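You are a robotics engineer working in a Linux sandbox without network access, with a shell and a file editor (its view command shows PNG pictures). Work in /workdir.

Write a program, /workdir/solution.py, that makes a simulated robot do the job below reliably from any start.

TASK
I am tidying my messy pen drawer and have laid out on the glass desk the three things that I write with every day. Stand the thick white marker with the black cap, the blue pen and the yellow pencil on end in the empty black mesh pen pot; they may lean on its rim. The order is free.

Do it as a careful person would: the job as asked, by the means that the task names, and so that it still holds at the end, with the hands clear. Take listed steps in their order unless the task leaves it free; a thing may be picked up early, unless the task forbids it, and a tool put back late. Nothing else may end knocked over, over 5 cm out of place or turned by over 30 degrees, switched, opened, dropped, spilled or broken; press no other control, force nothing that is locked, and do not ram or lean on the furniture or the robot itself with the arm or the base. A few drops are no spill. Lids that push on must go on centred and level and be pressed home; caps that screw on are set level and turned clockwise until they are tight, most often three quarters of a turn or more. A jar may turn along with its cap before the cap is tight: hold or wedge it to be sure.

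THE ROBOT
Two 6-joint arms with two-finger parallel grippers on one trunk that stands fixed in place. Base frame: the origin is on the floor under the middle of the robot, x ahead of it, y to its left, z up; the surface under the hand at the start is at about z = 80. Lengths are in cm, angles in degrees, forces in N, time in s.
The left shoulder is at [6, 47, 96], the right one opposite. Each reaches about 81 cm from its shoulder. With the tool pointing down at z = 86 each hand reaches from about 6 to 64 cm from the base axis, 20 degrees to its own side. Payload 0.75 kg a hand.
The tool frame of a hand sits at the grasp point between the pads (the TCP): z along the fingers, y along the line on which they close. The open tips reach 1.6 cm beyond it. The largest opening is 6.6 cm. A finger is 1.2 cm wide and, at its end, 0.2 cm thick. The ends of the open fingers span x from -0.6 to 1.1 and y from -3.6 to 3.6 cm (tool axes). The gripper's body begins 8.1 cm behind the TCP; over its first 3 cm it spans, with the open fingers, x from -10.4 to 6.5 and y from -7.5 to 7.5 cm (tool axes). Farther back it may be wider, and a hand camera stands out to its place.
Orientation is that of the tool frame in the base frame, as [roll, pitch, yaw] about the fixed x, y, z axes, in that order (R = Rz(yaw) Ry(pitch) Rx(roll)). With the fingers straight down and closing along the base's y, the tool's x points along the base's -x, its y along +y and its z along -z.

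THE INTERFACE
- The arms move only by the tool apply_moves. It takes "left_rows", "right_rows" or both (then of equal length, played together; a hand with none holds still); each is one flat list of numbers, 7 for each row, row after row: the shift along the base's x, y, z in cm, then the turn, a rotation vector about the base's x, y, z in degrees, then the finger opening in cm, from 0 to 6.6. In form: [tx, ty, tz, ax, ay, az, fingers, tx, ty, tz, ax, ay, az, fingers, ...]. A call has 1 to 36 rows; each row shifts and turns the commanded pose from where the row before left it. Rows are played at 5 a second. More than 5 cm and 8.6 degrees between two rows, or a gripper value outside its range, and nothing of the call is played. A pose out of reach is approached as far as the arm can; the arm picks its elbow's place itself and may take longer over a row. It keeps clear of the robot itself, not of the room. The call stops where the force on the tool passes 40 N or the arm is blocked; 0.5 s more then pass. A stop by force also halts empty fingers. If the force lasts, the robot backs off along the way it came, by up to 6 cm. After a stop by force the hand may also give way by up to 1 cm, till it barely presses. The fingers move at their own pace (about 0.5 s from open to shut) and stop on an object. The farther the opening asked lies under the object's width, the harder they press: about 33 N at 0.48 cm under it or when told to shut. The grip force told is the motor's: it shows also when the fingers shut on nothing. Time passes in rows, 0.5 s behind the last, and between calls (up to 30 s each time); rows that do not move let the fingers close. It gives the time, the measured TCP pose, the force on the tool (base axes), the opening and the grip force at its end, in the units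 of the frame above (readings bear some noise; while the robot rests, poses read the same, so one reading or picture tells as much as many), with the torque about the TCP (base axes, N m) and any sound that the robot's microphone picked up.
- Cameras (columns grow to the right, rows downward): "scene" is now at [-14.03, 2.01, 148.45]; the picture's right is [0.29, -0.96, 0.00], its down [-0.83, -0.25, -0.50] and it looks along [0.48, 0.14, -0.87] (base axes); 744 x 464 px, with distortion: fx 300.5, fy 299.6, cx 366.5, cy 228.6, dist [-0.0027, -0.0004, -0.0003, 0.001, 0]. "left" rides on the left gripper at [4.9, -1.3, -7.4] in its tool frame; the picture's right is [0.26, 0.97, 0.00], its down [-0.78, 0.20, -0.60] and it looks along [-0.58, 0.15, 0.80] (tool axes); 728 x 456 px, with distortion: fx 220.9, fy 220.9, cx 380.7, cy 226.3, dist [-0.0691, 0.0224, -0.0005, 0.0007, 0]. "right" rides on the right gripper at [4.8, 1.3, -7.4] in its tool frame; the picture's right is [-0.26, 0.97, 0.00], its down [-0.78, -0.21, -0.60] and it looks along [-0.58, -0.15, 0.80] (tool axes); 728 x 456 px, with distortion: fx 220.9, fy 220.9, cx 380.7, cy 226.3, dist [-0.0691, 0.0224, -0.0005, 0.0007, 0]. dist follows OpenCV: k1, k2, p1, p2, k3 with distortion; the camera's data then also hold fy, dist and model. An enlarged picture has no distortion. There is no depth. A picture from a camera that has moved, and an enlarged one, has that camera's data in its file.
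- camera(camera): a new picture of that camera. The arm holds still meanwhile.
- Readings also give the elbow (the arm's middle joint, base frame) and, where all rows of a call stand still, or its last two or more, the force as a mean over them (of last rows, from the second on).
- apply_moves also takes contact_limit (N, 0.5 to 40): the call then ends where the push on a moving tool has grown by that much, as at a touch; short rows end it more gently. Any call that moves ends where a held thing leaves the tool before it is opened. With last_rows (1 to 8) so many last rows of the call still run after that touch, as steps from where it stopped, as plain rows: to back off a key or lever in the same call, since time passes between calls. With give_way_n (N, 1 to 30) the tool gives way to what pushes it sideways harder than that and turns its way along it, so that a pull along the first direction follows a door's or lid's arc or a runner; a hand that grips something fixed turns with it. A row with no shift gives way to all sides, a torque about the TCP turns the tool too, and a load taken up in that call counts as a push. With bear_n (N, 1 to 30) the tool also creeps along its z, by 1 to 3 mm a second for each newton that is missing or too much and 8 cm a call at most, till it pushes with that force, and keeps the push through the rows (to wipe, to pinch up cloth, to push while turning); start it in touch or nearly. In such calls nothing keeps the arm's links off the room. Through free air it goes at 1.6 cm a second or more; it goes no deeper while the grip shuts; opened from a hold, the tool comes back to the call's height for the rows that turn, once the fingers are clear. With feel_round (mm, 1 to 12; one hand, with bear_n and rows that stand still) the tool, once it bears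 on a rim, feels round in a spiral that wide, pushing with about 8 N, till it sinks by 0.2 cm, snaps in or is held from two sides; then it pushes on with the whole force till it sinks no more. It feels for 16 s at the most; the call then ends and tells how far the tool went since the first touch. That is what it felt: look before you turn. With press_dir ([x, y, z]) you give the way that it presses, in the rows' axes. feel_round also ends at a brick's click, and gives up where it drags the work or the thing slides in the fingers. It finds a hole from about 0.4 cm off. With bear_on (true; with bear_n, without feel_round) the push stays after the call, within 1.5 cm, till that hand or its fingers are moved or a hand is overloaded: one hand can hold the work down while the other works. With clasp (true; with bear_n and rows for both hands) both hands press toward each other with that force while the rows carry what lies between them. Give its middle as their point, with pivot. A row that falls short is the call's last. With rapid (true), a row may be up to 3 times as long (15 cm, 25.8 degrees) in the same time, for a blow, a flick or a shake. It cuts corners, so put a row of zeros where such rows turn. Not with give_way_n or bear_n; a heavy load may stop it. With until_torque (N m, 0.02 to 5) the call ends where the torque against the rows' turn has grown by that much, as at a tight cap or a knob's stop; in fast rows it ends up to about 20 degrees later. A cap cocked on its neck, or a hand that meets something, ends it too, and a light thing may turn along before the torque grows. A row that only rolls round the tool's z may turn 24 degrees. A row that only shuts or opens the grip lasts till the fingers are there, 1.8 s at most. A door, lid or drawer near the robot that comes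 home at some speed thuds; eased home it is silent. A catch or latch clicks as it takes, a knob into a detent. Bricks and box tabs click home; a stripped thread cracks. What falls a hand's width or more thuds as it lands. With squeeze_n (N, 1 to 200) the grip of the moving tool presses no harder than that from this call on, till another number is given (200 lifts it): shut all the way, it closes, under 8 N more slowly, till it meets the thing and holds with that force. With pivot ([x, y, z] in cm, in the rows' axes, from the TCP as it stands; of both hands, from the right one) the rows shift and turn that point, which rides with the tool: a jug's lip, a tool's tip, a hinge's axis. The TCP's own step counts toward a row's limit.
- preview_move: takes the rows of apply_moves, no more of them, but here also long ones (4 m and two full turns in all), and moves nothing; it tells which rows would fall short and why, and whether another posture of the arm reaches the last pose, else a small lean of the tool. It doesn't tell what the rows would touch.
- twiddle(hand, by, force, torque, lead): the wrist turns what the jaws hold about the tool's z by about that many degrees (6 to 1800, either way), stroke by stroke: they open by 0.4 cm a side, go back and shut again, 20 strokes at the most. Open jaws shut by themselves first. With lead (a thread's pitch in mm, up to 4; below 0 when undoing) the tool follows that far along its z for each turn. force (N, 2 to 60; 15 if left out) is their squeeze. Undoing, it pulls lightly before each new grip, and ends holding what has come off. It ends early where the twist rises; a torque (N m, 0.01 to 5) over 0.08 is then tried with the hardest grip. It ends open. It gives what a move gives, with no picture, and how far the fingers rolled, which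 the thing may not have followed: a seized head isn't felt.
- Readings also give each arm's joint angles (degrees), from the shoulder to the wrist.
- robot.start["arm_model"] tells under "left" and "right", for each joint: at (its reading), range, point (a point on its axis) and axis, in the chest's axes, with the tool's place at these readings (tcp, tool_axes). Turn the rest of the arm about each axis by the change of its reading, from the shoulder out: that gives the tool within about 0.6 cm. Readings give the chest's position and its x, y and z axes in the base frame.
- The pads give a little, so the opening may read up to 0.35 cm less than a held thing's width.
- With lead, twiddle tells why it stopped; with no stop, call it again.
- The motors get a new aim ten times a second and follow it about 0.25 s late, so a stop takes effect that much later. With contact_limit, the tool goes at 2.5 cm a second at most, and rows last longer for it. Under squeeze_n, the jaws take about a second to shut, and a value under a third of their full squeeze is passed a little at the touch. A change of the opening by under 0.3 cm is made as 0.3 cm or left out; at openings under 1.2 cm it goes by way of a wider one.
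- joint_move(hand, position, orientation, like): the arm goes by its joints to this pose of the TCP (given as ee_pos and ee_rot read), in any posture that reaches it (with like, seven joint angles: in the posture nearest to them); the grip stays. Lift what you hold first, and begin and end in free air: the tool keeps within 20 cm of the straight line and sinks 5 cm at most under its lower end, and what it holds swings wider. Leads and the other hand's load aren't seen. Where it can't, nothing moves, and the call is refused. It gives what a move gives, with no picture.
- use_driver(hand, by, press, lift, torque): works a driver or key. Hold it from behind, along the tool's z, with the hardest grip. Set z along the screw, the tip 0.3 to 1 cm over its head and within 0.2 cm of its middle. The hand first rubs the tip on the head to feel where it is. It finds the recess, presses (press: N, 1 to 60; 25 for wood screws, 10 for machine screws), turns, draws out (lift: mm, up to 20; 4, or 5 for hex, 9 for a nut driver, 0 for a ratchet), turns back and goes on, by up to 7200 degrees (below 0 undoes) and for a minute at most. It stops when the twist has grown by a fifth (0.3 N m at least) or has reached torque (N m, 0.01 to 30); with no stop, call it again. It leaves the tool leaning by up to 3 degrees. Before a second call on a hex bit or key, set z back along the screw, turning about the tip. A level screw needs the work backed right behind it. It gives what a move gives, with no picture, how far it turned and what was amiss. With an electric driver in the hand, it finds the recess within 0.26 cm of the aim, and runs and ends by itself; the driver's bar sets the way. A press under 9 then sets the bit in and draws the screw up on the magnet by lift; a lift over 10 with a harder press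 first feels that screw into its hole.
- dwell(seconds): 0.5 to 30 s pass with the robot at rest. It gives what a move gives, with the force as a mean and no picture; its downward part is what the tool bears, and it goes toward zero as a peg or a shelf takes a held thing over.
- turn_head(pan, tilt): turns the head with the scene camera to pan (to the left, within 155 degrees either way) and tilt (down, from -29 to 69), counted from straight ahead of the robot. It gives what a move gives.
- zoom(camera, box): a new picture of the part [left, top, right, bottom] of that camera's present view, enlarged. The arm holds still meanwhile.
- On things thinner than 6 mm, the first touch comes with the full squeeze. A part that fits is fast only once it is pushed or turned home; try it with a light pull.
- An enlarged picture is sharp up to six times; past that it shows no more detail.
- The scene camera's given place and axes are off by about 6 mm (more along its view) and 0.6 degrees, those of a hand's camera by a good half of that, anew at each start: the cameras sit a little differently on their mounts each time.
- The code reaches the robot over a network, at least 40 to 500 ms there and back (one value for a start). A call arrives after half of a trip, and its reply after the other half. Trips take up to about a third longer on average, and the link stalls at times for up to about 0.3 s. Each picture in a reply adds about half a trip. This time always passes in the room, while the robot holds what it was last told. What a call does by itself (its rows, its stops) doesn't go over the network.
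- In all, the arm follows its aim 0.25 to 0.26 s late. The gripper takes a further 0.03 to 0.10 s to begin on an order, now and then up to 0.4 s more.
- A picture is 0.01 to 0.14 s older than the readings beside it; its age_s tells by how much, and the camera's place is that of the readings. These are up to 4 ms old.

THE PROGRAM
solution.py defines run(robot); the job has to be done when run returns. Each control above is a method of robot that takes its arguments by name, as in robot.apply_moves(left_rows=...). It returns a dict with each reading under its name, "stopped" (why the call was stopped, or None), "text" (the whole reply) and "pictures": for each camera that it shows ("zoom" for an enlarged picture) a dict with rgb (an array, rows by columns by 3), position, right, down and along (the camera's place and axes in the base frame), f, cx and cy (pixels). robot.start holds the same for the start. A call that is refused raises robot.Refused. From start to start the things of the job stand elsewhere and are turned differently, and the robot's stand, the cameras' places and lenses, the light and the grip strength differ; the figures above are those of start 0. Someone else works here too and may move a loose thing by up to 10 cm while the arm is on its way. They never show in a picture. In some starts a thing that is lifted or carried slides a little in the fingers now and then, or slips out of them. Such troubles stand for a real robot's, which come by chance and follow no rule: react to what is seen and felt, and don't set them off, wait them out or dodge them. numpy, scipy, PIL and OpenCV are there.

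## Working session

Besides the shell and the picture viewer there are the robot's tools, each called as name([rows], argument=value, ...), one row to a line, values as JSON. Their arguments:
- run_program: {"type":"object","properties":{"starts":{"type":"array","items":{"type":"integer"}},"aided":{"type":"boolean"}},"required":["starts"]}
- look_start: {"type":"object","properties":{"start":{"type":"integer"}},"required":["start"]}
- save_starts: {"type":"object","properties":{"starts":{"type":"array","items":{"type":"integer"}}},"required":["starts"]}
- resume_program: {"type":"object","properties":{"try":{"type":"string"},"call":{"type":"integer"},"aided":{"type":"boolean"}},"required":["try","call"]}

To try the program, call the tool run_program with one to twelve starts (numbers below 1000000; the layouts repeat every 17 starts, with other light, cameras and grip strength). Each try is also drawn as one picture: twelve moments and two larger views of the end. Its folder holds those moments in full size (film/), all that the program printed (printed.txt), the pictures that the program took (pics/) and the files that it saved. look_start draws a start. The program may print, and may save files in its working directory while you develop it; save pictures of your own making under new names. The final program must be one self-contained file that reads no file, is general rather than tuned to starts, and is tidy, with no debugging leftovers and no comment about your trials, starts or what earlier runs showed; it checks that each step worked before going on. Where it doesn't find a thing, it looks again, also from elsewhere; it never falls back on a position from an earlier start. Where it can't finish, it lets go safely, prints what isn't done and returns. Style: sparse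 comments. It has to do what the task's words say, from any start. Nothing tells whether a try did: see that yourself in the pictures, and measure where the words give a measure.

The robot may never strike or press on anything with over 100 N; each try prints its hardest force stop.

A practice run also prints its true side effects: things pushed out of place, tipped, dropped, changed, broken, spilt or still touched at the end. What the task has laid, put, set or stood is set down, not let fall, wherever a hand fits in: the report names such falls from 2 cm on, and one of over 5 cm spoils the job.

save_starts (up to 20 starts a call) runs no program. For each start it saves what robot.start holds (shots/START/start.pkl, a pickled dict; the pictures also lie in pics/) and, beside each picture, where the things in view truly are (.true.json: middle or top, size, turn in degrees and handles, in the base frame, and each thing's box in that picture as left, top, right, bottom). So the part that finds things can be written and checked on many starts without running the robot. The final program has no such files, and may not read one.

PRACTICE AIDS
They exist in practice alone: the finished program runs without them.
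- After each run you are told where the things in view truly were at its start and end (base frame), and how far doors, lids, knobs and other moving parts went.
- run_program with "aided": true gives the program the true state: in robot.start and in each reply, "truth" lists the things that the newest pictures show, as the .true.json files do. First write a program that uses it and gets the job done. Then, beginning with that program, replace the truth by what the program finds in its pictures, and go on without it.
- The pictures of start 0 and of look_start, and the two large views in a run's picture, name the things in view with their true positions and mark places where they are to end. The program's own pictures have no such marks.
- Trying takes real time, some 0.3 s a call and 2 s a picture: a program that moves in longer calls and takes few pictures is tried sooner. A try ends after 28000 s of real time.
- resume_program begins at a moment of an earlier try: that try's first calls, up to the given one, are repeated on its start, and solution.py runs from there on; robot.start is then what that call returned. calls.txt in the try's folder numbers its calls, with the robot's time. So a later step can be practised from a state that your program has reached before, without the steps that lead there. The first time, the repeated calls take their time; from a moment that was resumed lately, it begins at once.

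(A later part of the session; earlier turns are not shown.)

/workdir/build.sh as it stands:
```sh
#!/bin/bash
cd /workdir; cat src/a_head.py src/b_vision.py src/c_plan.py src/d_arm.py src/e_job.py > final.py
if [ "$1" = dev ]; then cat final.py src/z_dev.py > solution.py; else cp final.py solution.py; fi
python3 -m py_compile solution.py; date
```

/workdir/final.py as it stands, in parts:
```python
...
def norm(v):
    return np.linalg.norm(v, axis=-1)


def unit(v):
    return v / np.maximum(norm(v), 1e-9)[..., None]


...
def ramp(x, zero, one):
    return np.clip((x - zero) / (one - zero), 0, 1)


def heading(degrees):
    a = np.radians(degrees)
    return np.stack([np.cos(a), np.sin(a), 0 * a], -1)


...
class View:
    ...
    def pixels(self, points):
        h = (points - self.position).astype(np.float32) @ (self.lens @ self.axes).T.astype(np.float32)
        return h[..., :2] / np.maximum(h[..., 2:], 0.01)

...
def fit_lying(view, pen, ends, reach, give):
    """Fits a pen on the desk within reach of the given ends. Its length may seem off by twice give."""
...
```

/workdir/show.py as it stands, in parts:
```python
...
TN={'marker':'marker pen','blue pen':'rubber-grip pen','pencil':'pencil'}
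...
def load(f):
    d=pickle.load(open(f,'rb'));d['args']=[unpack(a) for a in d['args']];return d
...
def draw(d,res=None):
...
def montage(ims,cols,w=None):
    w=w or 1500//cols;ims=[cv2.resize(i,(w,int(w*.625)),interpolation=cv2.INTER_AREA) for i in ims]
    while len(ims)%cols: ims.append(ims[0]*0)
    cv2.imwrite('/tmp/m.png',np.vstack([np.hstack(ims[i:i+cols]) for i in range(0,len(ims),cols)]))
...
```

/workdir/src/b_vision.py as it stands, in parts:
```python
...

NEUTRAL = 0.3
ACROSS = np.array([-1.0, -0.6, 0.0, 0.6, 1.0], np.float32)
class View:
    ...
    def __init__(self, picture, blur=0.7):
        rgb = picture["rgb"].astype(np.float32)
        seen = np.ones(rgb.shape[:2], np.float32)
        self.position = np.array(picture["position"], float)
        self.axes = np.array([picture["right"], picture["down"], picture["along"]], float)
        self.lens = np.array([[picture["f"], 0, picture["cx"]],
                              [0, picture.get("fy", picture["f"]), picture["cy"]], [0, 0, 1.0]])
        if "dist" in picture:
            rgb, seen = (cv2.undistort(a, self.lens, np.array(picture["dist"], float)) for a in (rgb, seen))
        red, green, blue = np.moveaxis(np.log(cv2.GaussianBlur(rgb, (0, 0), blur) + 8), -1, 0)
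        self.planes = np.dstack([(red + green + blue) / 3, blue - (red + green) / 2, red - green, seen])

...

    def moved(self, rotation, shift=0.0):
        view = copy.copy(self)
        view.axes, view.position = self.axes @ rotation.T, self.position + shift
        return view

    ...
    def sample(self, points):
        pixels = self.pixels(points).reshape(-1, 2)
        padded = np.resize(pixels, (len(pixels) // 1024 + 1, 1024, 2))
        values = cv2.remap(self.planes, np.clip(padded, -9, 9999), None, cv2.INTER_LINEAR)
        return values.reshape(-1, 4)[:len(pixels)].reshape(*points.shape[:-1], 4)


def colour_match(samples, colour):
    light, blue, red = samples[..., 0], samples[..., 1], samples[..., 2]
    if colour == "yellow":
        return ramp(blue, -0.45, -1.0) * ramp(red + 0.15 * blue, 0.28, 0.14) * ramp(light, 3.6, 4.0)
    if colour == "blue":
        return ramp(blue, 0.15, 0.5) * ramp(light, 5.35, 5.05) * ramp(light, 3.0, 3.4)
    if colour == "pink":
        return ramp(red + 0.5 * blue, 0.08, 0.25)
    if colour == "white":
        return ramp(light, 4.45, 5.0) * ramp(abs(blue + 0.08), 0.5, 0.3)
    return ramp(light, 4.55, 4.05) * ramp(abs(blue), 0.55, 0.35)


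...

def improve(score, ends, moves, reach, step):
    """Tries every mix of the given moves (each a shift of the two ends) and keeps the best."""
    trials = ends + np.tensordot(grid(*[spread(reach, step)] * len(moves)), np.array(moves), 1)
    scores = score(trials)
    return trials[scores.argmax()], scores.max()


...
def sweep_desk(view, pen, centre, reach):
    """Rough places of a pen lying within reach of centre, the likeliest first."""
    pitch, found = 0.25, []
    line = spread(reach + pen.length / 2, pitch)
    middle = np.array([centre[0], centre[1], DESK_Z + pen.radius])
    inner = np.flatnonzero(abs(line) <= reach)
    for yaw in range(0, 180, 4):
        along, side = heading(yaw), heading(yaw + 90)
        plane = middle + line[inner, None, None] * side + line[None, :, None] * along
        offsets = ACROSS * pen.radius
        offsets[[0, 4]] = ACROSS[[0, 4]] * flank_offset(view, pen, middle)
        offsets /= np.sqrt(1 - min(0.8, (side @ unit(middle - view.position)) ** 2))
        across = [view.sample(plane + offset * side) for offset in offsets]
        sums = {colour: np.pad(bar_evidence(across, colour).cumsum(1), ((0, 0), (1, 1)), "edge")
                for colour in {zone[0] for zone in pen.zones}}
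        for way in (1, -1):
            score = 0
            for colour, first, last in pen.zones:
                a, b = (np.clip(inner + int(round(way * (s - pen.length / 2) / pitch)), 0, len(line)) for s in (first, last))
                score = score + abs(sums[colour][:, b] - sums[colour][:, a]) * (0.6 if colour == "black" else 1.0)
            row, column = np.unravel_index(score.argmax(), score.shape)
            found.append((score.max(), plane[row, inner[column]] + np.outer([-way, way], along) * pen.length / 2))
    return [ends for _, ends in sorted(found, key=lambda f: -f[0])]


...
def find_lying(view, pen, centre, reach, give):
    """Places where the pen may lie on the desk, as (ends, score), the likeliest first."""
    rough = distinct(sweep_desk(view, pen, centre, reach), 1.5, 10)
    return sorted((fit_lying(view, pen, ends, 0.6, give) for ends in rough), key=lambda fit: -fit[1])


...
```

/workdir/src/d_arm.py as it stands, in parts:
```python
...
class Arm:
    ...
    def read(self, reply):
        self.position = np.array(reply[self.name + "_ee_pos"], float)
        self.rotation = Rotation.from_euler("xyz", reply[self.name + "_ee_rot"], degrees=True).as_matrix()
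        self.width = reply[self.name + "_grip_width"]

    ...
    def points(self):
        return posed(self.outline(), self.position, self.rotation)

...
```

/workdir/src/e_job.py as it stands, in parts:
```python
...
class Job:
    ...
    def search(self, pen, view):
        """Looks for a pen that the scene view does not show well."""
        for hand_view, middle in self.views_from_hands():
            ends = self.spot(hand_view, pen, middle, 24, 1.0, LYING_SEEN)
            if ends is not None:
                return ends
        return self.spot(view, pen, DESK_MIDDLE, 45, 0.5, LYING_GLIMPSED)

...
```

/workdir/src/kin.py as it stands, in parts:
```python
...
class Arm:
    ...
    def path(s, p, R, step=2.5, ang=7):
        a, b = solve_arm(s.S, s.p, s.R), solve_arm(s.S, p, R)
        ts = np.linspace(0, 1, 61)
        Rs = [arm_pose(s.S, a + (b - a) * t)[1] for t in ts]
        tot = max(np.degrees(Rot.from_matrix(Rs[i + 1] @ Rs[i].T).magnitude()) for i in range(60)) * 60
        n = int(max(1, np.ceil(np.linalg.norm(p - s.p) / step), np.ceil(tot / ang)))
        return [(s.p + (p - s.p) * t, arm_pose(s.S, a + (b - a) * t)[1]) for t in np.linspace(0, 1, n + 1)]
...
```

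```bash
cd /workdir && for s in 4 5 6; do echo == $s; grep -e find_pot -e plan_grasp -e TROUBLE -e touch -e fingers runs/011_start$s/log.txt | sed -E 's/  +/ /g; s/ \([0-9.]+s\)//' | awk '{k=$0; if ($3=="find_pot") {t=substr($0,index($0,"true")); if (t==last) next; last=t}; print}' | cut -c1-130; done
```

```text
== 4
 8.1 #1 find_pot [38.56 -6.06] 0.70 true [37.5, -6.0, 84.9]
 8.1 #5 plan_grasp right Grasp(top=1, side=-1, tilt=28, roll=0, skew=0)
 35.3 touch right True from 82.64 to [ 45.34 -26.58 81.47] limit 3.2 target [ 45.23 -26.53 81.67]
 37.1 fingers right 0.0 1.89 call 22
 72.5 #29 find_pot [38.44 -5.62] 0.67 true [37.5, -5.5, 84.9]
 82.1 touch right True from 93.54 to [37.12 -4.99 92.53] limit 1.7 target [37.11 -5.01 92.36]
 83.7 fingers right 3.1 3.17 call 59
 92.0 #32 find_pot [38.94 -3.49] 0.80 true [37.9, -3.4, 84.9]
 97.7 #38 plan_grasp right Grasp(top=0, side=-1, tilt=20, roll=-16, skew=-9)
 126.8 touch right True from 83.76 to [ 62.48 -21.58 82.3 ] limit 3.9 target [ 62.32 -21.55 81.79]
 128.6 fingers right 1.7 1.64 call 85
 131.6 touch right True from 82.1 to [ 62.51 -21.64 82.09] limit 1.2 target [ 62.49 -21.64 82.1 ]
 133.2 fingers right 0.0 1.11 call 89
 172.7 touch right True from 94.28 to [39.16 -2.39 93.09] limit 2.2 target [39.16 -2.41 93. ]
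 174.8 fingers right 2.4 2.39 call 120
 188.3 #65 plan_grasp left Grasp(top=0, side=-1, tilt=20, roll=0, skew=0)
 208.9 touch left True from 82.89 to [44.62 18.51 81.72] limit 3.4 target [44.47 18.55 81.69]
 210.7 fingers left 0.0 0.59 call 142
 213.0 TROUBLE the pencil left the fingers
 219.1 #73 plan_grasp left Grasp(top=0, side=-1, tilt=20, roll=0, skew=0)
 238.5 touch left True from 82.91 to [44.04 19.42 81.75] limit 3.4 target [44.07 19.4 81.69]
 240.3 fingers left 0.0 0.55 call 161
 277.9 touch left True from 95.55 to [35.79 -0.19 94.32] limit 2.2 target [35.67 0.05 94.58]
 279.5 fingers left 2.2 2.14 call 191
 288.1 #94 find_pot [38.88 -3.57] 0.77 true [37.9, -3.5, 84.9]
== 5
 8.2 #1 find_pot [ 44.94 -10.75] 0.56 true [43.6, -10.7, 84.9]
 8.2 #5 plan_grasp right Grasp(top=0, side=-1, tilt=28, roll=0, skew=0)
 34.3 touch right True from 82.8 to [ 46.3 -31.99 81.48] limit 3.3 target [ 46.23 -32.03 81.67]
 36.1 fingers right 0.0 1.57 call 21
 69.2 #26 find_pot [ 44.81 -10.44] 0.58 true [43.5, -10.4, 84.9]
 72.0 #29 find_pot [44. -8.38] 0.60 true [42.7, -8.3, 84.9]
 84.5 touch right False from 95.68 to [41.77 -4.11 93.33] limit 2.4 target [41.8 -3.95 94.4 ]
 86.1 fingers right 3.1 3.16 call 60
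 93.2 #32 find_pot [44.19 -7. ] 0.68 true [42.9, -6.8, 84.9]
 98.9 #38 plan_grasp right Grasp(top=1, side=-1, tilt=28, roll=0, skew=0)
 122.1 touch right True from 82.76 to [ 52.24 -24.08 81.81] limit 3.3 target [ 52.14 -24.22 81.67]
 122.1 TROUBLE the blue pen is not where it was seen
 132.0 #47 plan_grasp right Grasp(top=1, side=-1, tilt=28, roll=0, skew=0)
 155.3 touch right True from 82.69 to [ 52.21 -24.12 81.82] limit 3.2 target [ 52.18 -24.18 81.67]
 157.1 fingers right 0.0 0.81 call 95
 200.8 touch right True from 93.28 to [45.17 -6.79 92.06] limit 1.9 target [45.08 -6.74 92.38]
 202.4 fingers right 2.4 2.4 call 131
 209.7 #71 find_pot [44.19 -6.94] 0.71 true [43.0, -6.8, 84.9]
 215.9 #77 plan_grasp left Grasp(top=0, side=-1, tilt=28, roll=0, skew=0)
 224.6 TROUBLE the pencil is not where it was seen
 260.2 TROUBLE the pencil is not to be seen
== 6
 7.5 #1 find_pot [38.75 -6.13] 0.71 true [38.4, -6.7, 84.9]
 7.5 #5 plan_grasp right Grasp(top=1, side=-1, tilt=28, roll=0, skew=0)
 34.4 touch right True from 82.67 to [22.4 -4.36 81.09] limit 3.2 target [22.42 -4.25 81.67]
 36.2 fingers right 0.0 1.89 call 21
 66.3 #30 find_pot [38.44 -5.25] 0.73 true [38.1, -5.8, 84.9]
 70.3 #33 find_pot [39.19 -3.5 ] 0.54 true [38.3, -4.8, 85.4]
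 75.1 #36 find_pot [39.56 -3. ] 0.51 true [38.2, -4.3, 85.7]
 94.2 touch right True from 94.48 to [38.31 -0.53 91.88] limit 3.2 target [38.25 -0.5 92.45]
 95.8 fingers right 3.1 3.19 call 74
 103.5 #39 find_pot [38.25 -2.38] 0.73 true [37.9, -2.9, 84.9]
 109.0 #45 plan_grasp right Grasp(top=0, side=-1, tilt=10, roll=-16, skew=0)
 132.1 touch right True from 83.34 to [ 55.79 -13.6 81.92] limit 3.5 target [ 55.68 -13.5 81.77]
 134.1 fingers right 1.7 1.73 call 96
 137.0 touch right True from 81.76 to [ 55.87 -13.56 81.75] limit 1.2 target [ 55.82 -13.58 81.76]
 138.6 fingers right 0.0 1.13 call 100
 177.2 touch right True from 92.8 to [37.44 -1.57 92.21] limit 2.0 target [37.4 -1.64 92.02]
 178.8 fingers right 2.4 2.32 call 129
 193.4 #72 plan_grasp right Grasp(top=0, side=-1, tilt=28, roll=0, skew=0)
 214.8 touch right True from 82.73 to [22.77 2.3 81.54] limit 3.3 target [22.88 2.23 81.67]
 216.5 fingers right 0.0 0.59 call 149
 255.9 touch right True from 95.82 to [40.32 -3.02 94.63] limit 2.3 target [40.3 -3.06 94.71]
 257.5 fingers right 2.2 2.16 call 180
```

```bash
cd /workdir && for s in 4 5 6; do echo == $s; grep -e fit_held -e plan_ins -e "find_pot" runs/011_start$s/log.txt | awk '$1>36 && $1<85' | sed -E 's/  +/ /g; s/ \([0-9.]+s\)//; s/ age 0//' | awk '{k=$0; if ($3=="find_pot") {t=substr($0,index($0,"true")); if (t==last) next; last=t}; print}' | cut -c1-190; done; awk '$2>55 && $2<80' runs/011_start6/moves.txt | cut -d']' -f1-3 | awk '{$1=$1};1'
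```

```text
== 4
 39.1 #11 find_pot [38.5 -6.06] 0.75 true [37.5, -6.0, 84.9]
 39.1 #12 plan_insertion cost 2.5 foot [ 0.6 -0.9 0.6] up [-0.11 0.19 0.97] z [-0.35 0.67 -0.66]
 49.8 #15 fit_held marker [38.87 -2.93 99.93] yaw 112 z [ 93.35 106.5 ] 0.89 shift [ 1.34 -0.39 -0.38 0.85 -0.07 -0.48] true [38.0, -2.9, 99.8] yaw 114.0 z [93.0, 106.6]
 49.8 #16 plan_insertion cost 2.7 foot [ 0.6 -0.9 0.6] up [-0.11 0.19 0.97] z [-0.39 0.68 -0.63]
 55.0 #19 fit_held marker [36.88 -3.27 99.35] yaw 123 z [ 92.78 105.93] 0.84 shift [ 0.13 -0.1 -0.09 -0.04 -0.1 -0.11] true [36.0, -3.2, 99.2] yaw 123.0 z [92.4, 106.0]
 61.3 #22 fit_held marker [36.88 -3.58 97.46] yaw 119 z [ 90.9 104.03] 0.82 shift [-0.09 0.07 0.18 -0.21 0.12 0.16] true [36.1, -3.6, 97.2] yaw 117.0 z [90.4, 104.0]
 65.9 #25 fit_held marker [37.84 -5.93 92.45] yaw 106 z [86.26 98.65] 0.59 shift [-0.01 -2.5 1.08 0.01 0.04 0.31] true [36.9, -4.7, 91.5] yaw 117.0 z [84.7, 98.3]
 68.6 #28 fit_held marker [37.11 -5.38 90.92] yaw 109 z [84.26 97.58] 0.52 shift [-1.02 -0.45 -1.08 -0.2 -0.98 -0.91] true [36.6, -3.4, 91.2] yaw -166.0 z [84.4, 98.0]
 72.5 #29 find_pot [38.44 -5.62] 0.67 true [37.5, -5.5, 84.9]
 72.5 #31 fit_held marker [37.95 -4.74 92.56] yaw 93 z [86.51 98.62] 0.64 shift [-0.48 -1.67 1.63 0.67 1.68 0.57] true [37.3, -2.7, 91.7] yaw 174.0 z [84.8, 98.6]
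== 5
 38.1 #11 find_pot [ 44.94 -10.75] 0.63 true [43.6, -10.7, 84.9]
 38.1 #12 plan_insertion cost 2.6 foot [ 0. -1.2 0.6] up [0. 0.22 0.97] z [-0.13 0.75 -0.65]
 49.9 #15 fit_held marker [ 47.41 -8.11 101.23] yaw -101 z [107.73 94.73] 0.63 shift [ 2.01 -0.5 -0.24 1.52 -0.7 -0.17] true [45.4, -8.0, 101.1] yaw -98.0 z [94.2, 107.9]
 49.9 #16 plan_insertion cost 2.8 foot [ 0. -1.2 0.6] up [0. 0.22 0.97] z [-0.15 0.75 -0.65]
 54.5 #19 fit_held marker [44.5 -7.55 99.35] yaw -90 z [105.94 92.77] 0.60 shift [-0.4 -0.05 0.01 -0.4 -0.01 0. ] true [42.9, -7.4, 99.2] yaw -87.0 z [92.4, 106.0]
 60.7 #22 fit_held marker [44.89 -7.81 97.58] yaw -85 z [104.16 90.99] 0.61 shift [-0.15 0.14 0.09 0.09 0.24 0.07] true [43.2, -7.8, 97.3] yaw -88.0 z [90.5, 104.2]
 65.2 #25 fit_held marker [ 44.99 -11.42 90.58] yaw -101 z [97.14 84.01] 0.58 shift [ 0.35 -2.01 -1.19 -0.16 -2.11 -1.16] true [43.2, -9.2, 91.7] yaw -95.0 z [84.8, 98.5]
 69.2 #26 find_pot [ 44.81 -10.44] 0.58 true [43.5, -10.4, 84.9]
 69.2 #28 fit_held marker [ 44.79 -11.03 90.54] yaw -95 z [96.97 84.11] 0.64 shift [ 0.01 -1.19 -1.07 -0.44 -2.29 -0.76] true [43.2, -7.1, 92.5] yaw -81.0 z [85.7, 99.3]
 72.0 #29 find_pot [44. -8.38] 0.60 true [42.7, -8.3, 84.9]
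 72.0 #31 fit_held marker [44.78 -8.51 91.44] yaw -118 z [98.11 84.77] 0.63 shift [ 0.41 -0.17 0.14 -0.42 1.13 -0.07] true [43.1, -5.2, 93.6] yaw -69.0 z [86.8, 100.5]
== 6
 38.2 #12 find_pot [38.69 -6.13] 0.54 true [38.4, -6.7, 84.9]
 38.2 #13 plan_insertion cost 2.5 foot [ 0.6 -0.9 0.6] up [-0.11 0.19 0.97] z [-0.35 0.67 -0.66]
 47.7 #16 fit_held marker [ 38.01 -3.66 101.29] yaw 98 z [ 94.66 107.93] 0.67 shift [ 0.36 -1.5 1.12 0.87 -1.59 1.16] true [37.3, -2.8, 100.6] yaw 85.0 z [93.8, 107.5]
 47.7 #17 plan_insertion cost 2.9 foot [ 0.6 -0.9 0.6] up [-0.11 0.19 0.97] z [-0.32 0.67 -0.67]
 51.7 #20 fit_held marker [36.33 -3.83 98.11] yaw 128 z [ 91.42 104.81] 0.60 shift [-1.02 0.09 -1.32 -0.5 -1.15 -1.09] true [36.5, -2.3, 98.5] yaw 114.0 z [91.7, 105.3]
 55.5 #23 fit_held marker [37.64 -3.68 99.14] yaw 124 z [ 92.53 105.76] 0.65 shift [ 0.47 -0.08 -0.21 0.51 -0.56 -0.12] true [37.3, -1.9, 99.4] yaw 113.0 z [92.7, 106.2]
 59.2 #26 fit_held marker [37.34 -4.21 97.34] yaw 156 z [ 90.71 103.98] 0.58 shift [ 0.45 0.3 -0.27 -0.31 -1.32 -0.15] true [37.0, -1.9, 97.7] yaw 111.0 z [91.1, 104.4]
 61.8 #29 fit_held marker [37.38 -3.9 96.89] yaw 114 z [ 90.38 103.4 ] 0.56 shift [ 0.14 -0.35 -0.32 0.13 0.18 -0.45] true [37.0, -1.6, 97.4] yaw 98.0 z [90.8, 103.9]
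 66.3 #30 find_pot [38.44 -5.25] 0.73 true [38.1, -5.8, 84.9]
 66.3 #32 fit_held marker [36.88 -6.12 92.76] yaw 141 z [86.2 99.31] 0.58 shift [-0.53 -1.05 1.19 -1.6 -1.62 1.14] true [37.6, -2.5, 92.3] yaw 100.0 z [85.7, 98.9]
 70.3 #33 find_pot [39.19 -3.5 ] 0.54 true [38.3, -4.8, 85.4]
 70.3 #35 fit_held marker [38.56 -2.78 91.76] yaw 117 z [85.38 98.15] 0.45 shift [ 1.04 0.46 0. 0.56 1.78 -0.39] true [38.5, -0.5, 91.4] yaw 91.0 z [84.9, 97.9]
 75.1 #36 find_pot [39.56 -3. ] 0.51 true [38.2, -4.3, 85.7]
 75.1 #38 fit_held marker [39.2 -1.08 91.17] yaw 92 z [85.01 97.33] 0.55 shift [ 0.13 -0.27 0.24 1.33 2.53 -0.59] true [38.4, 0.2, 91.3] yaw 85.0 z [84.6, 98.0]
34 55.5 right 3 [ 0.25 0.35 -1.63] [36.73, -0.43, 104.33] [-16.7, -15.9, -6.6
37 58.0 right 4 [-0.31 0.15 -1.67] [36.48, -0.16, 103.06] [2.5, 1.7, 5.7
38 59.2 right 3 [-0.06 -0.12 -0.4 ] [36.38, -0.28, 102.63] [4.2, 3.8, 4.8
41 61.8 right 4 [ 0.36 1.14 -0.23] [36.68, 0.77, 102.07] [-13.6, -16.0, -5.7
44 65.1 right 7 [ 0.55 -1.19 -4.8 ] [37.06, -0.38, 95.43] [19.2, 18.6, 1.1
45 66.3 right 3 [ 0.17 -0.04 1.84] [37.23, -0.37, 96.99] [8.6, 9.4, -2.8
48 69.1 right 5 [ 1.26 2.39 -1.16] [38.67, 1.83, 97.82] [-19.9, -19.7, -5.5
49 70.3 right 3 [-0.18 0.19 -1.99] [38.52, 2.0, 95.93] [-20.3, -20.3, -4.8
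52 72.7 right 3 [0.08 0.2 0.56] [38.51, 2.44, 95.79] [9.8, 9.9, 4.0
53 73.9 right 3 [ 0.09 -0.24 0. ] [38.48, 2.2, 94.52] [21.2, 19.9, 0.3
54 75.1 right 3 [0.12 0. 1.97] [38.61, 2.16, 95.93] [-1.6, -1.2, -8.7
57 78.2 right 7 [-0.5 -2.42 -2.28] [38.03, -0.33, 94.3] [17.8, 15.0, -3.3
58 79.3 right 3 [ 0.08 0.07 -0.65] [38.07, -0.32, 94.32] [-3.3, -2.7, -4.1
```

```bash
cd /workdir && python3 show.py 4 runs/011_start4/d025* runs/011_start4/d028* runs/011_start5/d022* runs/011_start5/d025* runs/011_start6/d023* runs/011_start6/d029*; python3 - <<'E'
import sys; sys.path.insert(0,'/workdir')
from show import *
ims=[]
for f in ['011_start4/d025','011_start5/d025','011_start6/d029','011_start6/d020']:
    d=load(f'/workdir/runs/{f}_fit_held.pkl')
    for v,im in zip(d['args'][0],draw(d)):
        c=v.pixels(d['result'][0].mean(0)-[0,0,3]).astype(int)
        im=cv2.copyMakeBorder(im,300,300,300,300,cv2.BORDER_CONSTANT)
        ims.append(cv2.resize(im[c[1]+140:c[1]+460,c[0]+180:c[0]+420],(360,480)))
cv2.imwrite('/tmp/m.png',np.vstack([np.hstack(ims[:4]),np.hstack(ims[4:])]))
E
```

```text
(no output)
```

View /tmp/m.png

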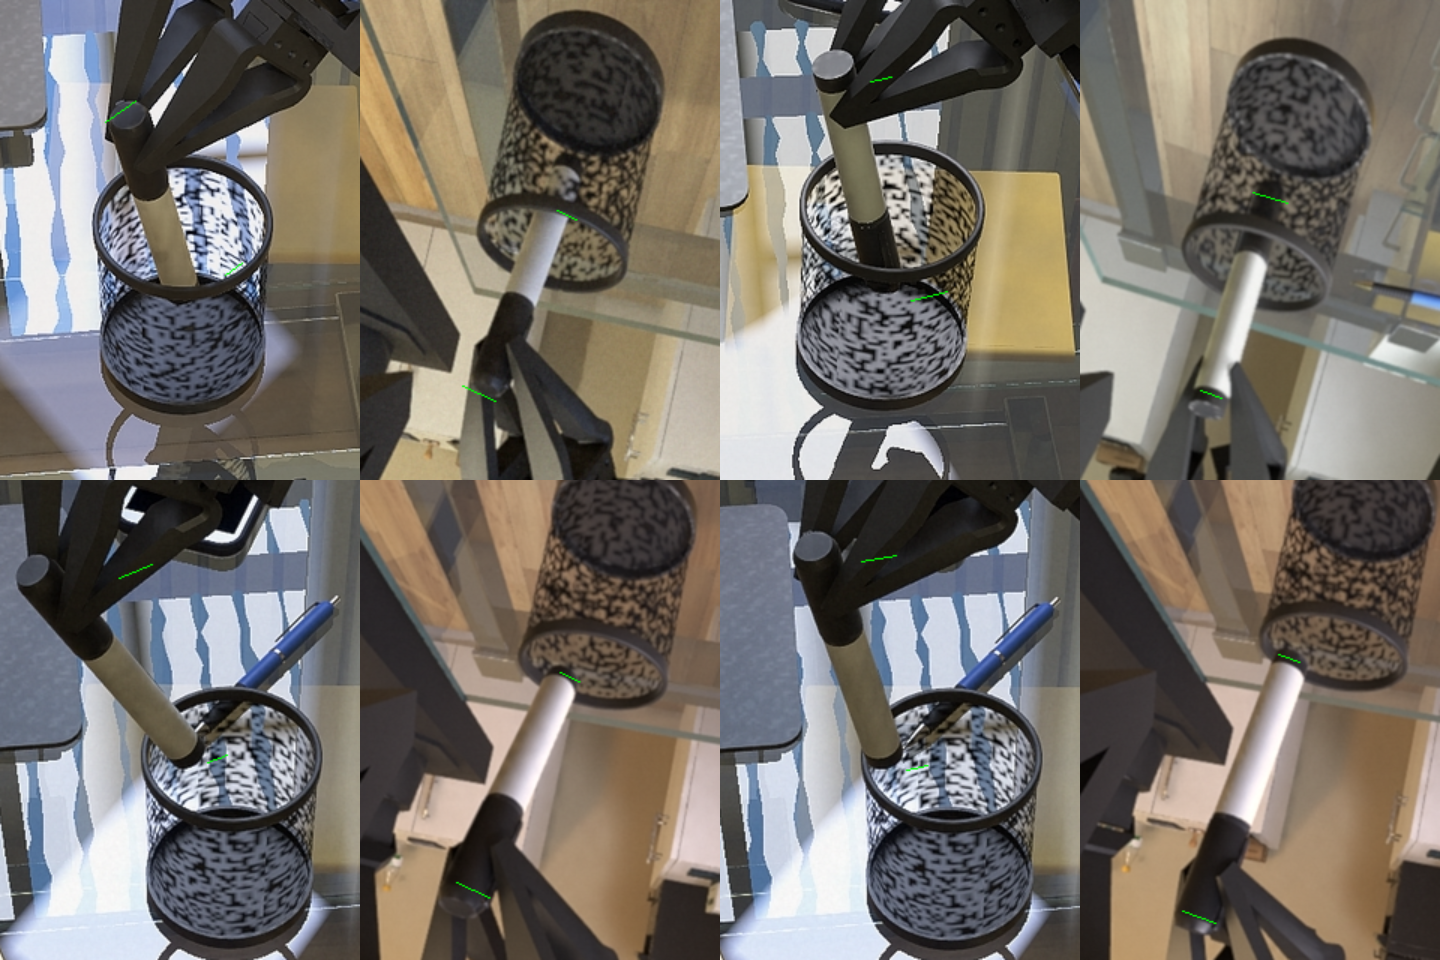

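```bash
cd /workdir && for s in 0 5; do grep -B1 "not where" runs/011_start$s/log.txt | grep fit_ | cut -c1-120; done; python3 - <<'E'
import sys,glob,re; sys.path.insert(0,'/workdir')
from show import *
fs=['011_start1/d002','011_start1/d011','011_start1/d006','011_start2/d009']
for s in (0,5):
    L=open(f'/workdir/runs/011_start{s}/log.txt').read().split('\n')
    for i,l in enumerate(L):
        if 'not where' in l: fs.append(f'011_start{s}/d'+'%03d'%int(re.search(r'#(\d+)',L[i-1]).group(1)))
fs.append('011_start2/d008')
montage(sum([draw(load(glob.glob(f'/workdir/runs/{f}*')[0])) for f in fs],[]),2,700)
E
```

```text
 214.9 #69 fit_lying pencil [29.21 22.89 80.38] yaw -128 z [80.38 80.38] 0.41 true [25.7, 22.4, 80.4] yaw -123.0 z [80.0
 122.1 #43 fit_lying blue pen [ 56.62 -23.4   80.48] yaw -169 z [80.48 80.48] 0.40 true [57.2, -23.9, 80.5] yaw -170.0 z
 224.6 #78 fit_lying pencil [48.88 15.93 80.38] yaw -132 z [80.38 80.38] 0.20 true [42.3, 12.7, 80.4] yaw -131.0 z [80.0
```

View /tmp/m.png

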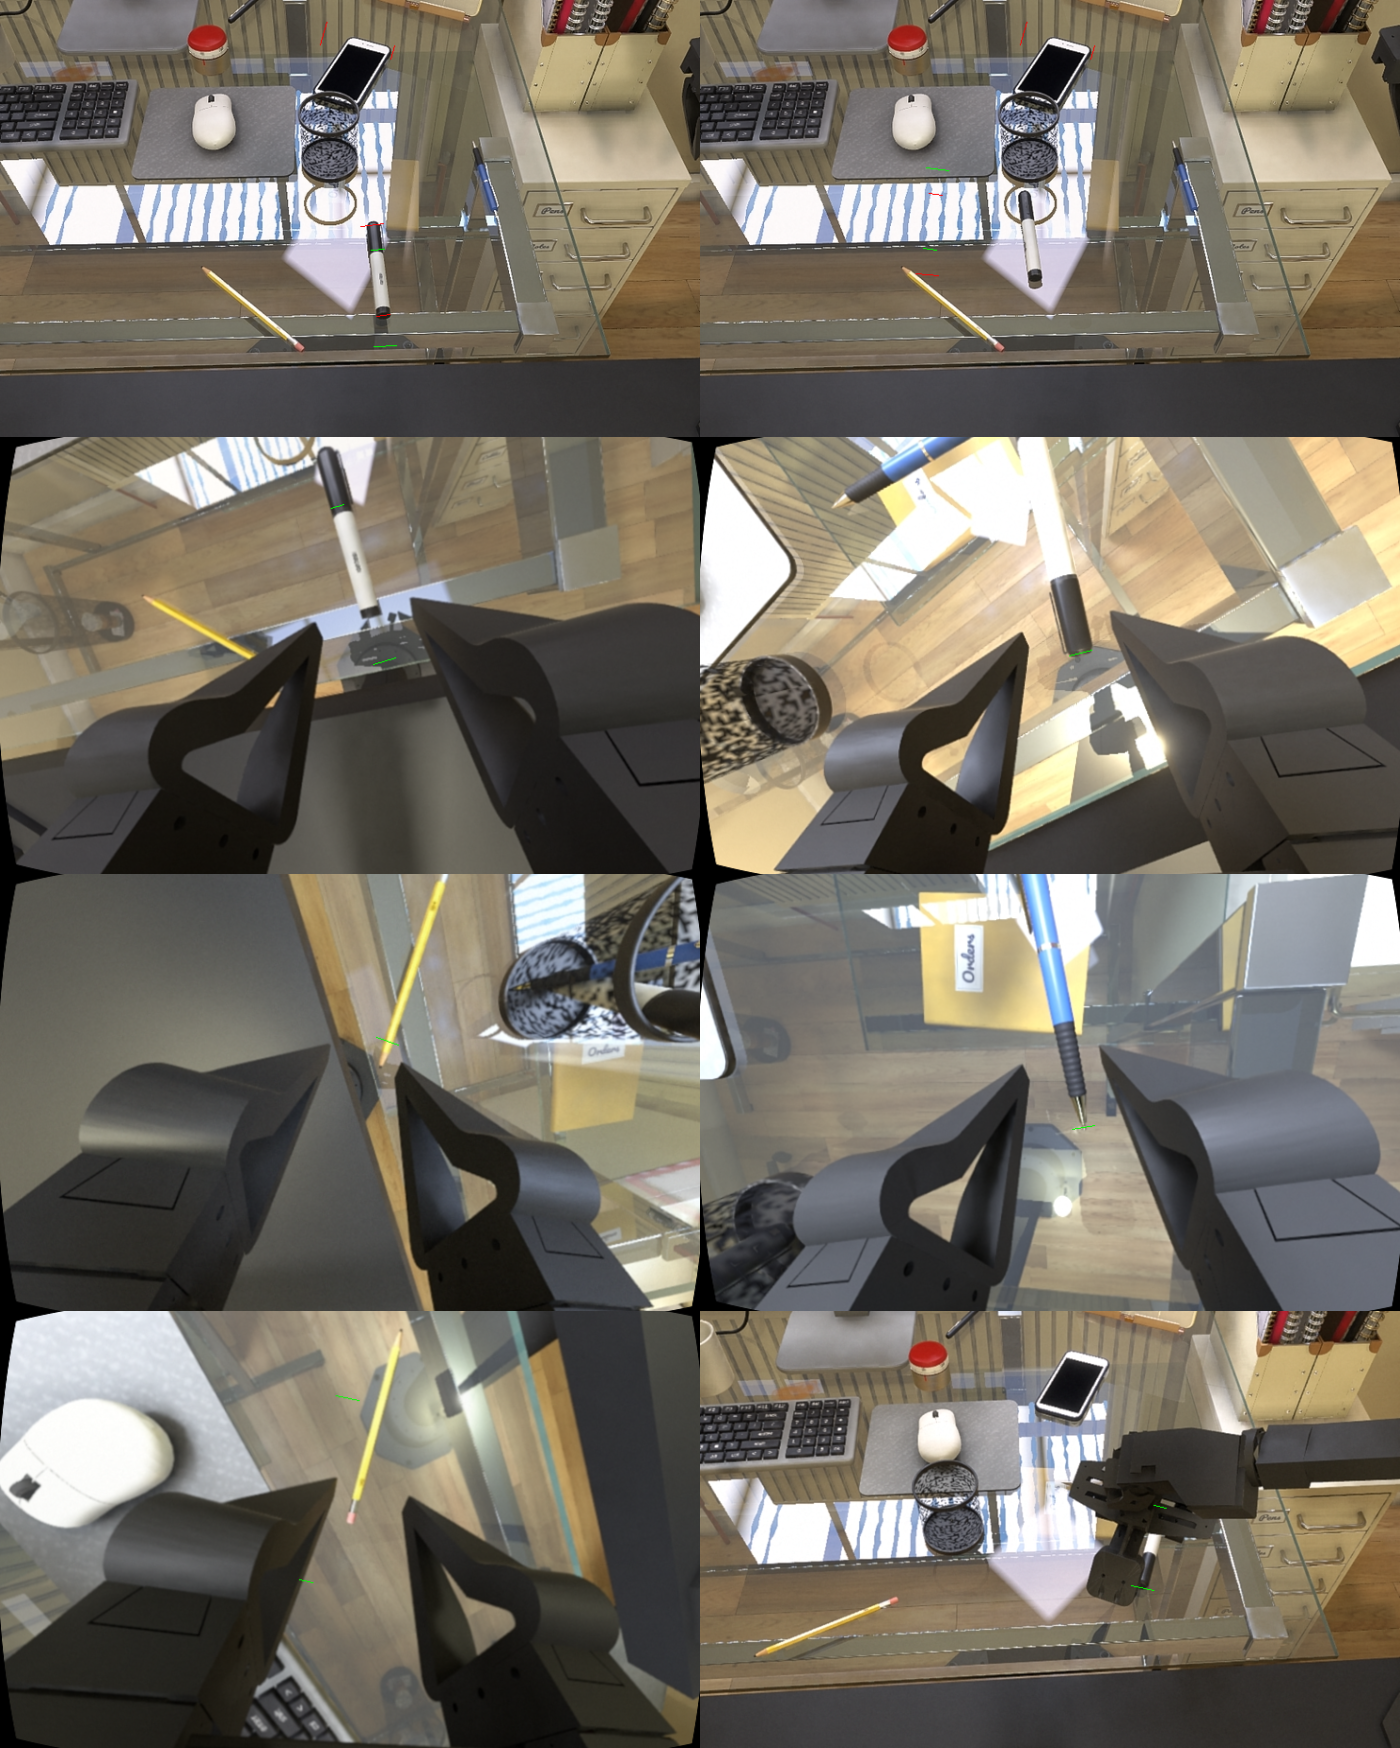

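```bash
cd /workdir && python3 - <<'E'
import sys,glob,re; sys.path.insert(0,'/workdir')
from show import *
d=load('/workdir/runs/011_start5/d078_fit_lying.pkl')
print(d['truth']['pencil']); print(d['age']); print({k:v for k,v in d['args'][0].__dict__.items() if k in('lens',)})
import pickle
p=pickle.load(open('/workdir/runs/011_start5/d078_fit_lying.pkl','rb'))['args'][0]['pic']; print({k:v for k,v in p.items() if k!='rgb'})
E
ls runs/011_start5/pics | head -12; du -sh runs; cat shots/0/pics/*right.true.json | head -c 900
```

```text
{'name': 'pencil', 'centre': [42.3, 12.7, 80.4], 'size': [17.2, 0.8, 0.8], 'yaw': -131.0, 'tilt': 0, 'foot_top_z': [80.0, 80.8]}
{'marker pen': 0.0, 'pencil': 0.0, 'rubber-grip pen': 0.0, 'pen pot': 0.0, 'computer mouse': 0.0, 'mouse mat': 0.0, 'mobile phone': 0.0, 'yellow order book cover': 35.099999999999994, 'yellow order book': 35.099999999999994, 'plastic folder': 65.5, 'maroon notebook': 65.5, 'red hardback notebook': 65.5, 'lilac notebook': 78.6, 'top drawer': 190.3, 'dial': 0.0, 'timer': 0.0, 'computer power button': 14.900000000000006, 'keyboard': 0.0, 'phone side button': 55.400000000000006, 'mug': 0.0, 'computer': 0.0}
{'lens': array([[220.9,   0. , 380.7],
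       [  0. , 220.9, 226.3],
       [  0. ,   0. ,   1. ]])}
{'position': array([47.38, 15.92, 99.85]), 'right': array([-0.8859,  0.4487,  0.1183]), 'down': array([0.4636, 0.8667, 0.1844]), 'along': array([-0.0198,  0.2181, -0.9757]), 'f': 220.9, 'cx': 380.7, 'cy': 226.3, 'fy': 220.9, 'dist': array([-0.0691,  0.0224, -0.0005,  0.0007,  0.    ]), 'model': 'radial', 'age_s': 0.034}
000_left.json
000_left.png
000_right.json
000_right.png
000_scene.json
000_scene.png
002_scene.json
002_scene.png
006_zoom.json
006_zoom.png
009_right.json
009_right.png
1.1G	runs
{"time_s": 0.0, "things": [{"name": "marker pen", "centre": [27.4, -13.9, 80.9], "size": [13.5, 2.0, 1.8], "yaw": 96.0, "tilt": 0, "foot_top_z": [80.0, 81.8], "box": [255, 34, 383, 115]}, {"name": "pen pot", "top": [36.8, 17.4, 80.4], "size": [5.5, 5.5], "yaw": -86.0}, {"name": "pencil", "centre": [25.7, 22.4, 80.4], "size": [17.2, 0.8, 0.8], "yaw": -123.0, "tilt": 0, "foot_top_z": [80.0, 80.8]}, {"name": "rubber-grip pen", "centre": [44.0, -10.9, 80.5], "size": [14.2, 1.2, 1.0], "yaw": -92.0, "tilt": 0, "foot_top_z": [80.0, 81.0], "box": [342, 195, 443, 220]}, {"name": "pen pot", "centre": [36.8, 17.4, 84.9], "size": [8.0, 8.0, 9.8], "yaw": -86.0, "tilt": 0, "foot_top_z": [80.0, 89.8], "box": [585, -92, 1002, 144]}, {"name": "computer mouse", "centre": [58.0, 22.0, 82.2], "size": [6.3, 11.2, 3.8], "yaw": -82.0, "tilt": 0, "foot_top_z": [80.3, 84.1]}, {"name": "mouse mat", "centre": [57.
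```

```bash
cd /workdir && cp src/b_vision.py src/b_vision_old.txt && python3 - <<'E'
s=open('src/b_vision.py').read()
a=s.index("def colour_match"); b=s.index("def improve(")
s=s[:a]+'''def tint(samples, colour):
    """A measure that is higher on that colour than on what is around."""
    light, blue, red = samples[..., 0], samples[..., 1], samples[..., 2]
    if colour == "yellow":
        return -blue - 1.2 * red
    if colour == "blue":
        return blue - 0.5 * red
    if colour == "pink":
        return 2 * red + blue
    return 0.5 * light if colour == "white" else -0.5 * light


def colour_match(samples, colour):
    """From 0 to 1, whether the samples can be of that colour, in shade or overexposed."""
    light, blue = samples[..., 0], samples[..., 1]
    if colour == "white":
        return ramp(light, 4.2, 4.7) * ramp(abs(blue + 0.1), 0.55, 0.35)
    if colour == "black":
        return ramp(light, 4.95, 4.3) * ramp(abs(blue), 0.6, 0.4)
    return ramp(tint(samples, colour), 0.12, 0.45) * ramp(light, 3.0, 3.5)


def bar_evidence(across, colour):
    """How well five samples across a bar (flank, three on it, flank) show it in that colour."""
    def bold(values):
        # A highlight may wash the colour out of one of the three.
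        return sum(values) / 3 if colour == "white" else (sum(values) / 3 + np.maximum.reduce(values)) / 2

    match = bold([colour_match(s, colour) for s in across[1:4]])
    if colour == "white":
        steps = [norm(across[a][..., :3] - across[b][..., :3]) for a, b in ((0, 1), (4, 3))]
    else:
        inside = bold([tint(s, colour) for s in across[1:4]])
        steps = [inside - tint(across[a], colour) for a in (0, 4)]
    left, right = (ramp(step, 0.03, 0.28) for step in steps)
    base = 0.3 if colour == "white" else 0.05
    edges = base + (1 - base) * (0.25 * (left + right) + 0.5 * np.minimum(left, right))
    return NEUTRAL + across[1][..., 3] * across[3][..., 3] * (match * edges * across[2][..., 4] - NEUTRAL)


def blend_zones(pen, values):
    """The weighted geometric mean of the zones' evidence, so that none can be missing."""
    weights = np.sqrt([last - first for _, first, last in pen.zones])
    return np.exp(sum(w * np.log(v + 0.15) for w, v in zip(weights / weights.sum(), values))) - 0.15


def flank_offset(view, pen, point):
    return 1.2 * pen.radius + 1.6 * norm(point - view.position) / view.lens[0, 0]


def pen_score(view, pen, ends):
    """From 0 to 1, how well the view shows the pen between each pair of ends (n, 2, 3)."""
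    if len(ends) > 2000:
        return np.concatenate([pen_score(view, pen, part) for part in np.array_split(ends, len(ends) // 2000 + 1)])
    start, along = ends[:, 0], (ends[:, 1] - ends[:, 0]) / pen.length
    side = unit(np.cross(along, start - view.position))
    facing = unit(np.cross(along, side))
    offsets = ACROSS * pen.radius
    offsets[[0, 4]] = ACROSS[[0, 4]] * flank_offset(view, pen, ends.mean((0, 1)))
    surface = (start + offsets[:, None, None] * side
               + pen.radius * np.sqrt(1 - ACROSS ** 2)[:, None, None] * facing)[:, :, None]
    zones, borders = [], []
    for colour, first, last in pen.zones:
        stations = np.linspace(first + 0.25, last - 0.25, 2 + int((last - first) / 0.8))
        zones.append(bar_evidence(view.sample(surface + stations[:, None] * along[:, None]), colour).mean(-1))
        stations = np.array([first + 0.25, last - 0.25, first - 0.25, last + 0.25])
        samples = view.sample(surface[1:4] + stations[:, None] * along[:, None])
        level, seen = tint(samples, colour).mean(0), samples[..., 3].min(0)
        step = ramp(level[:, :2] - level[:, 2:], 0.03, 0.4)
        borders.append((NEUTRAL + seen[:, :2] * seen[:, 2:] * (step - NEUTRAL)).mean(-1))
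    return blend_zones(pen, zones) * (0.6 + 0.4 * np.mean(borders, 0))


'''+s[b:]
s=s.replace('''            score = 0
            for colour, first, last in pen.zones:
                a, b = (np.clip(inner + int(round(way * (s - pen.length / 2) / pitch)), 0, len(line)) for s in (first, last))
                score = score + abs(sums[colour][:, b] - sums[colour][:, a]) * (0.6 if colour == "black" else 1.0)
''','''            zones = []
            for colour, first, last in pen.zones:
                a, b = (np.clip(inner + int(round(way * (s - pen.length / 2) / pitch)), 0, len(line)) for s in (first, last))
                zones.append(abs(sums[colour][:, b] - sums[colour][:, a]) / np.maximum(abs(b - a), 1).astype(np.float32))
            score = blend_zones(pen, zones)
''')
s=s.replace("red - green, seen])","red - green, seen, np.ones_like(seen)])")
s=s.replace('''        values = cv2.remap(self.planes, np.clip(padded, -9, 9999), None, cv2.INTER_LINEAR)
        return values.reshape(-1, 4)[:len(pixels)].reshape(*points.shape[:-1], 4)
''','''        values = cv2.remap(self.planes, np.clip(padded, -9, 9999), None, cv2.INTER_LINEAR)
        return values.reshape(-1, 5)[:len(pixels)].reshape(*points.shape[:-1], 5)
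''')
s=s.replace('''    def moved(self''','''    def discount(self, before):
        """Plays down whatever already looked the same in an earlier, wider view from the same camera."""
        warp = self.lens @ self.axes @ np.linalg.inv(before.lens @ before.axes)
        old = cv2.warpPerspective(before.planes, warp, self.planes.shape[1::-1])
        change = cv2.GaussianBlur(self.planes[..., :3] - old[..., :3], (0, 0), 1.5)
        known, level = old[..., 3] > 0.99, (old[..., 0] * 4).astype(int)
        for value in np.unique(level[known]):
            alike = known & (level == value)
            change[alike] -= np.median(change[alike], 0)
        self.planes[..., 4] = np.where(known, 0.2 + 0.8 * ramp(norm(change), 0.08, 0.25), 1)

    def moved(self''')
s=s.replace("NEUTRAL = 0.3","NEUTRAL = 0.35")
open('src/b_vision.py','w').write(s)
E
./build.sh dev
cat > ev3.py <<'E'
"""scene lying evaluation over dumps"""
import sys,glob,time; sys.path.insert(0,'/workdir')
from show import *
np.set_printoptions(precision=2,suppress=True,linewidth=200)
seen=set()
def true_ends(t,pen): return np.array(t['centre'])+np.outer([-.5,.5],F.heading(t['yaw']))*pen.length
for f in sorted(sum([glob.glob(f'/workdir/runs/{p}/d*_find_lying.pkl') for p in sys.argv[1:]],[])):
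    raw=pickle.load(open(f,'rb')); name=raw['args'][1]; t=raw['truth'].get(TN[name])
    if not t or raw['args'][0]['position'][2]<130: continue
    key=(f.split('_start')[1].split('/')[0],name,tuple(np.round(t['centre'])))
    if key in seen or t['centre'][2]>82 or t['centre'][2]<79: continue
    seen.add(key); d=load(f); v,pen=d['args'][:2]; t0=time.time()
    r=F.find_lying(*d['args']); te=true_ends(t,pen)
    ok=[np.linalg.norm(e-te,axis=1).max()<3.2 for e,s in r]
    good=[s for (e,s),o in zip(r,ok) if o]; bad=[(s,e) for (e,s),o in zip(r,ok) if not o]
    print(f.split('runs/')[1][:15],name.ljust(8),'true %.2f'%max(good+[0]),'false %.2f'%(bad[0][0] if bad else 0),bad[0][1].mean(0)[:2] if bad else '','' if ok[0] else 'WRONG','%.1fs'%(time.time()-t0),flush=True)
E
python3 ev3.py '00[89]*' '011*'
```

```text
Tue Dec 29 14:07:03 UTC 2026
008_start0/d002 marker   true 0.94 false 0.58 [43.03  7.24]  1.9s
008_start0/d003 blue pen true 0.81 false 0.43 [38.17 12.17]  1.5s
008_start0/d004 pencil   true 0.97 false 0.47 [24.   20.21]  1.7s
008_start3/d002 marker   true 0.88 false 0.63 [50.42 -8.53]  1.8s
008_start3/d003 blue pen true 0.75 false 0.30 [ 65.08 -16.85]  1.5s
008_start3/d004 pencil   true 0.92 false 0.44 [45.35 12.12]  1.7s
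008_start3/d038 blue pen true 0.85 false 0.32 [ 65.53 -17.43]  1.6s
008_start3/d056 blue pen true 0.84 false 0.33 [ 65.76 -17.53]  1.6s
008_start3/d074 blue pen true 0.83 false 0.31 [ 66.7  -19.02]  1.6s
008_start3/d092 blue pen true 0.85 false 0.31 [ 66.88 -19.29]  1.6s
011_start1/d002 marker   true 0.84 false 0.71 [58.59 -0.1 ]  1.9s
011_start1/d003 blue pen true 0.89 false 0.40 [ 41.35 -22.25]  1.6s
011_start1/d004 pencil   true 0.79 false 0.38 [28.23 10.21]  1.7s
011_start1/d011 marker   true 0.71 false 0.70 [58.59 -0.1 ]  1.8s
011_start2/d002 marker   true 0.70 false 0.48 [46.1  14.02]  1.7s
011_start2/d003 blue pen true 0.84 false 0.35 [55.96 49.84]  1.5s
011_start2/d004 pencil   true 0.92 false 0.44 [27.87 25.49]  1.7s
011_start4/d002 marker   true 0.86 false 0.62 [44.06 -4.43]  1.8s
011_start4/d003 blue pen true 0.84 false 0.40 [95.31  9.18]  1.5s
011_start4/d004 pencil   true 0.95 false 0.45 [39.4 21.1]  1.7s
011_start4/d072 pencil   true 0.93 false 0.46 [39.22 22.01]  1.7s
011_start5/d002 marker   true 0.91 false 0.73 [ 50.97 -11.05]  1.8s
011_start5/d003 blue pen true 0.63 false 0.37 [94.62  3.77]  1.5s
011_start5/d004 pencil   true 0.96 false 0.47 [42.87 11.86]  1.7s
011_start6/d002 marker   true 0.85 false 0.65 [43.88 -6.  ]  1.8s
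011_start6/d003 blue pen true 0.89 false 0.46 [53.05 -6.45]  1.5s
011_start6/d004 pencil   true 0.80 false 0.37 [30.98  4.32]  1.7s
```

```bash
cd /workdir && cat > ev4.py <<'E'
"""hand lying evaluation over dumps"""
import sys,glob,time; sys.path.insert(0,'/workdir')
from show import *
np.set_printoptions(precision=2,suppress=True,linewidth=200)
def true_ends(t,pen): return np.array(t['centre'])+np.outer([-.5,.5],F.heading(t['yaw']))*pen.length
rows=[];cnt={}
for f in sorted(sum([glob.glob(f'/workdir/runs/{p}/d*_fit_lying.pkl') for p in sys.argv[1:]],[])):
    raw=pickle.load(open(f,'rb')); name=raw['args'][1]; t=raw['truth'].get(TN[name])
    if not t or raw['args'][0]['position'][2]>130: continue
    key=(f.split('runs/')[1].split('/')[0],name); cnt[key]=cnt.get(key,0)+1
    if cnt[key]>4: continue
    d=load(f); v,pen,e0,reach,give=d['args']; te=true_ends(t,pen)
    present=np.linalg.norm(e0-te,axis=1).max()<7
    e,s=F.fit_lying(v,pen,e0,reach,2.0); ef,sf=F.fit_lying(v,pen,e0[::-1],max(reach,4),2.0)
    rows.append((present,s,sf,d['result'][1],f.split('runs/')[1][:15],name,np.linalg.norm(e-d['result'][0],axis=1),np.linalg.norm(e[1]-e[0])-pen.length,draw(d,(e,s))[0]))
rows.sort(key=lambda r:(not r[0],r[1]))
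P=[r for r in rows if r[0]]; A=[r for r in rows if not r[0]]
print('present',len(P),np.percentile([r[1] for r in P],[0,5,25,50,100]),'flip margin',np.percentile([r[1]-r[2] for r in P],[0,5,25,50]))
for r in P[:8]+A: print(r[0],'new %.2f flipped %.2f old %.2f'%r[1:4],r[4],r[5],r[6],'%.1f'%r[7])
M=sorted(P,key=lambda r:-r[6].max())[:6]
for r in M: print('moved',r[0],'new %.2f flipped %.2f old %.2f'%r[1:4],r[4],r[5],r[6],'%.1f'%r[7])
montage([r[-1] for r in P[:6]+M],3)
E
python3 ev4.py '00[89]*' '011*'
```

```text
present 78 [0.53 0.62 0.7  0.78 0.99] flip margin [0.11 0.13 0.22 0.28]
True new 0.53 flipped 0.39 old 0.45 011_start2/d010 marker [0.52 0.12] -1.4
True new 0.58 flipped 0.36 old 0.78 011_start6/d050 blue pen [0.07 0.09] -0.5
True new 0.60 flipped 0.49 old 0.50 011_start2/d009 marker [0.43 0.33] -1.9
True new 0.61 flipped 0.45 old 0.65 008_start3/d009 marker [1.11 0.36] 0.8
True new 0.63 flipped 0.40 old 0.68 009_start3/d009 marker [0.04 0.04] -0.3
True new 0.63 flipped 0.33 old 0.60 011_start5/d006 marker [0.28 0.2 ] -0.1
True new 0.65 flipped 0.49 old 0.70 011_start4/d010 marker [0.11 0.15] -1.4
True new 0.65 flipped 0.51 old 0.73 011_start6/d011 marker [1.38 0.87] 0.2
False new 0.23 flipped 0.18 old 0.32 011_start1/d021 marker [7.09 7.84] 1.7
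False new 0.24 flipped 0.29 old 0.38 011_start1/d015 marker [ 8.77 10.25] 2.4
False new 0.29 flipped 0.27 old 0.33 011_start2/d016 marker [11.81  9.91] 3.1
False new 0.33 flipped 0.37 old 0.36 011_start1/d009 marker [1.27 0.47] 2.1
False new 0.57 flipped 0.93 old 0.69 011_start1/d006 marker [0.08 0.46] -0.3
moved True new 0.79 flipped 0.57 old 0.20 011_start5/d078 pencil [7.01 7.03] -0.7
moved True new 0.70 flipped 0.47 old 0.41 011_start0/d069 pencil [0.32 2.93] 1.6
moved True new 0.70 flipped 0.47 old 0.54 009_start0/d072 pencil [0.25 1.91] 1.4
moved True new 0.71 flipped 0.50 old 0.46 011_start4/d074 pencil [0.08 1.73] -2.4
moved True new 0.65 flipped 0.51 old 0.73 011_start6/d011 marker [1.38 0.87] 0.2
moved True new 0.61 flipped 0.45 old 0.65 008_start3/d009 marker [1.11 0.36] 0.8
```

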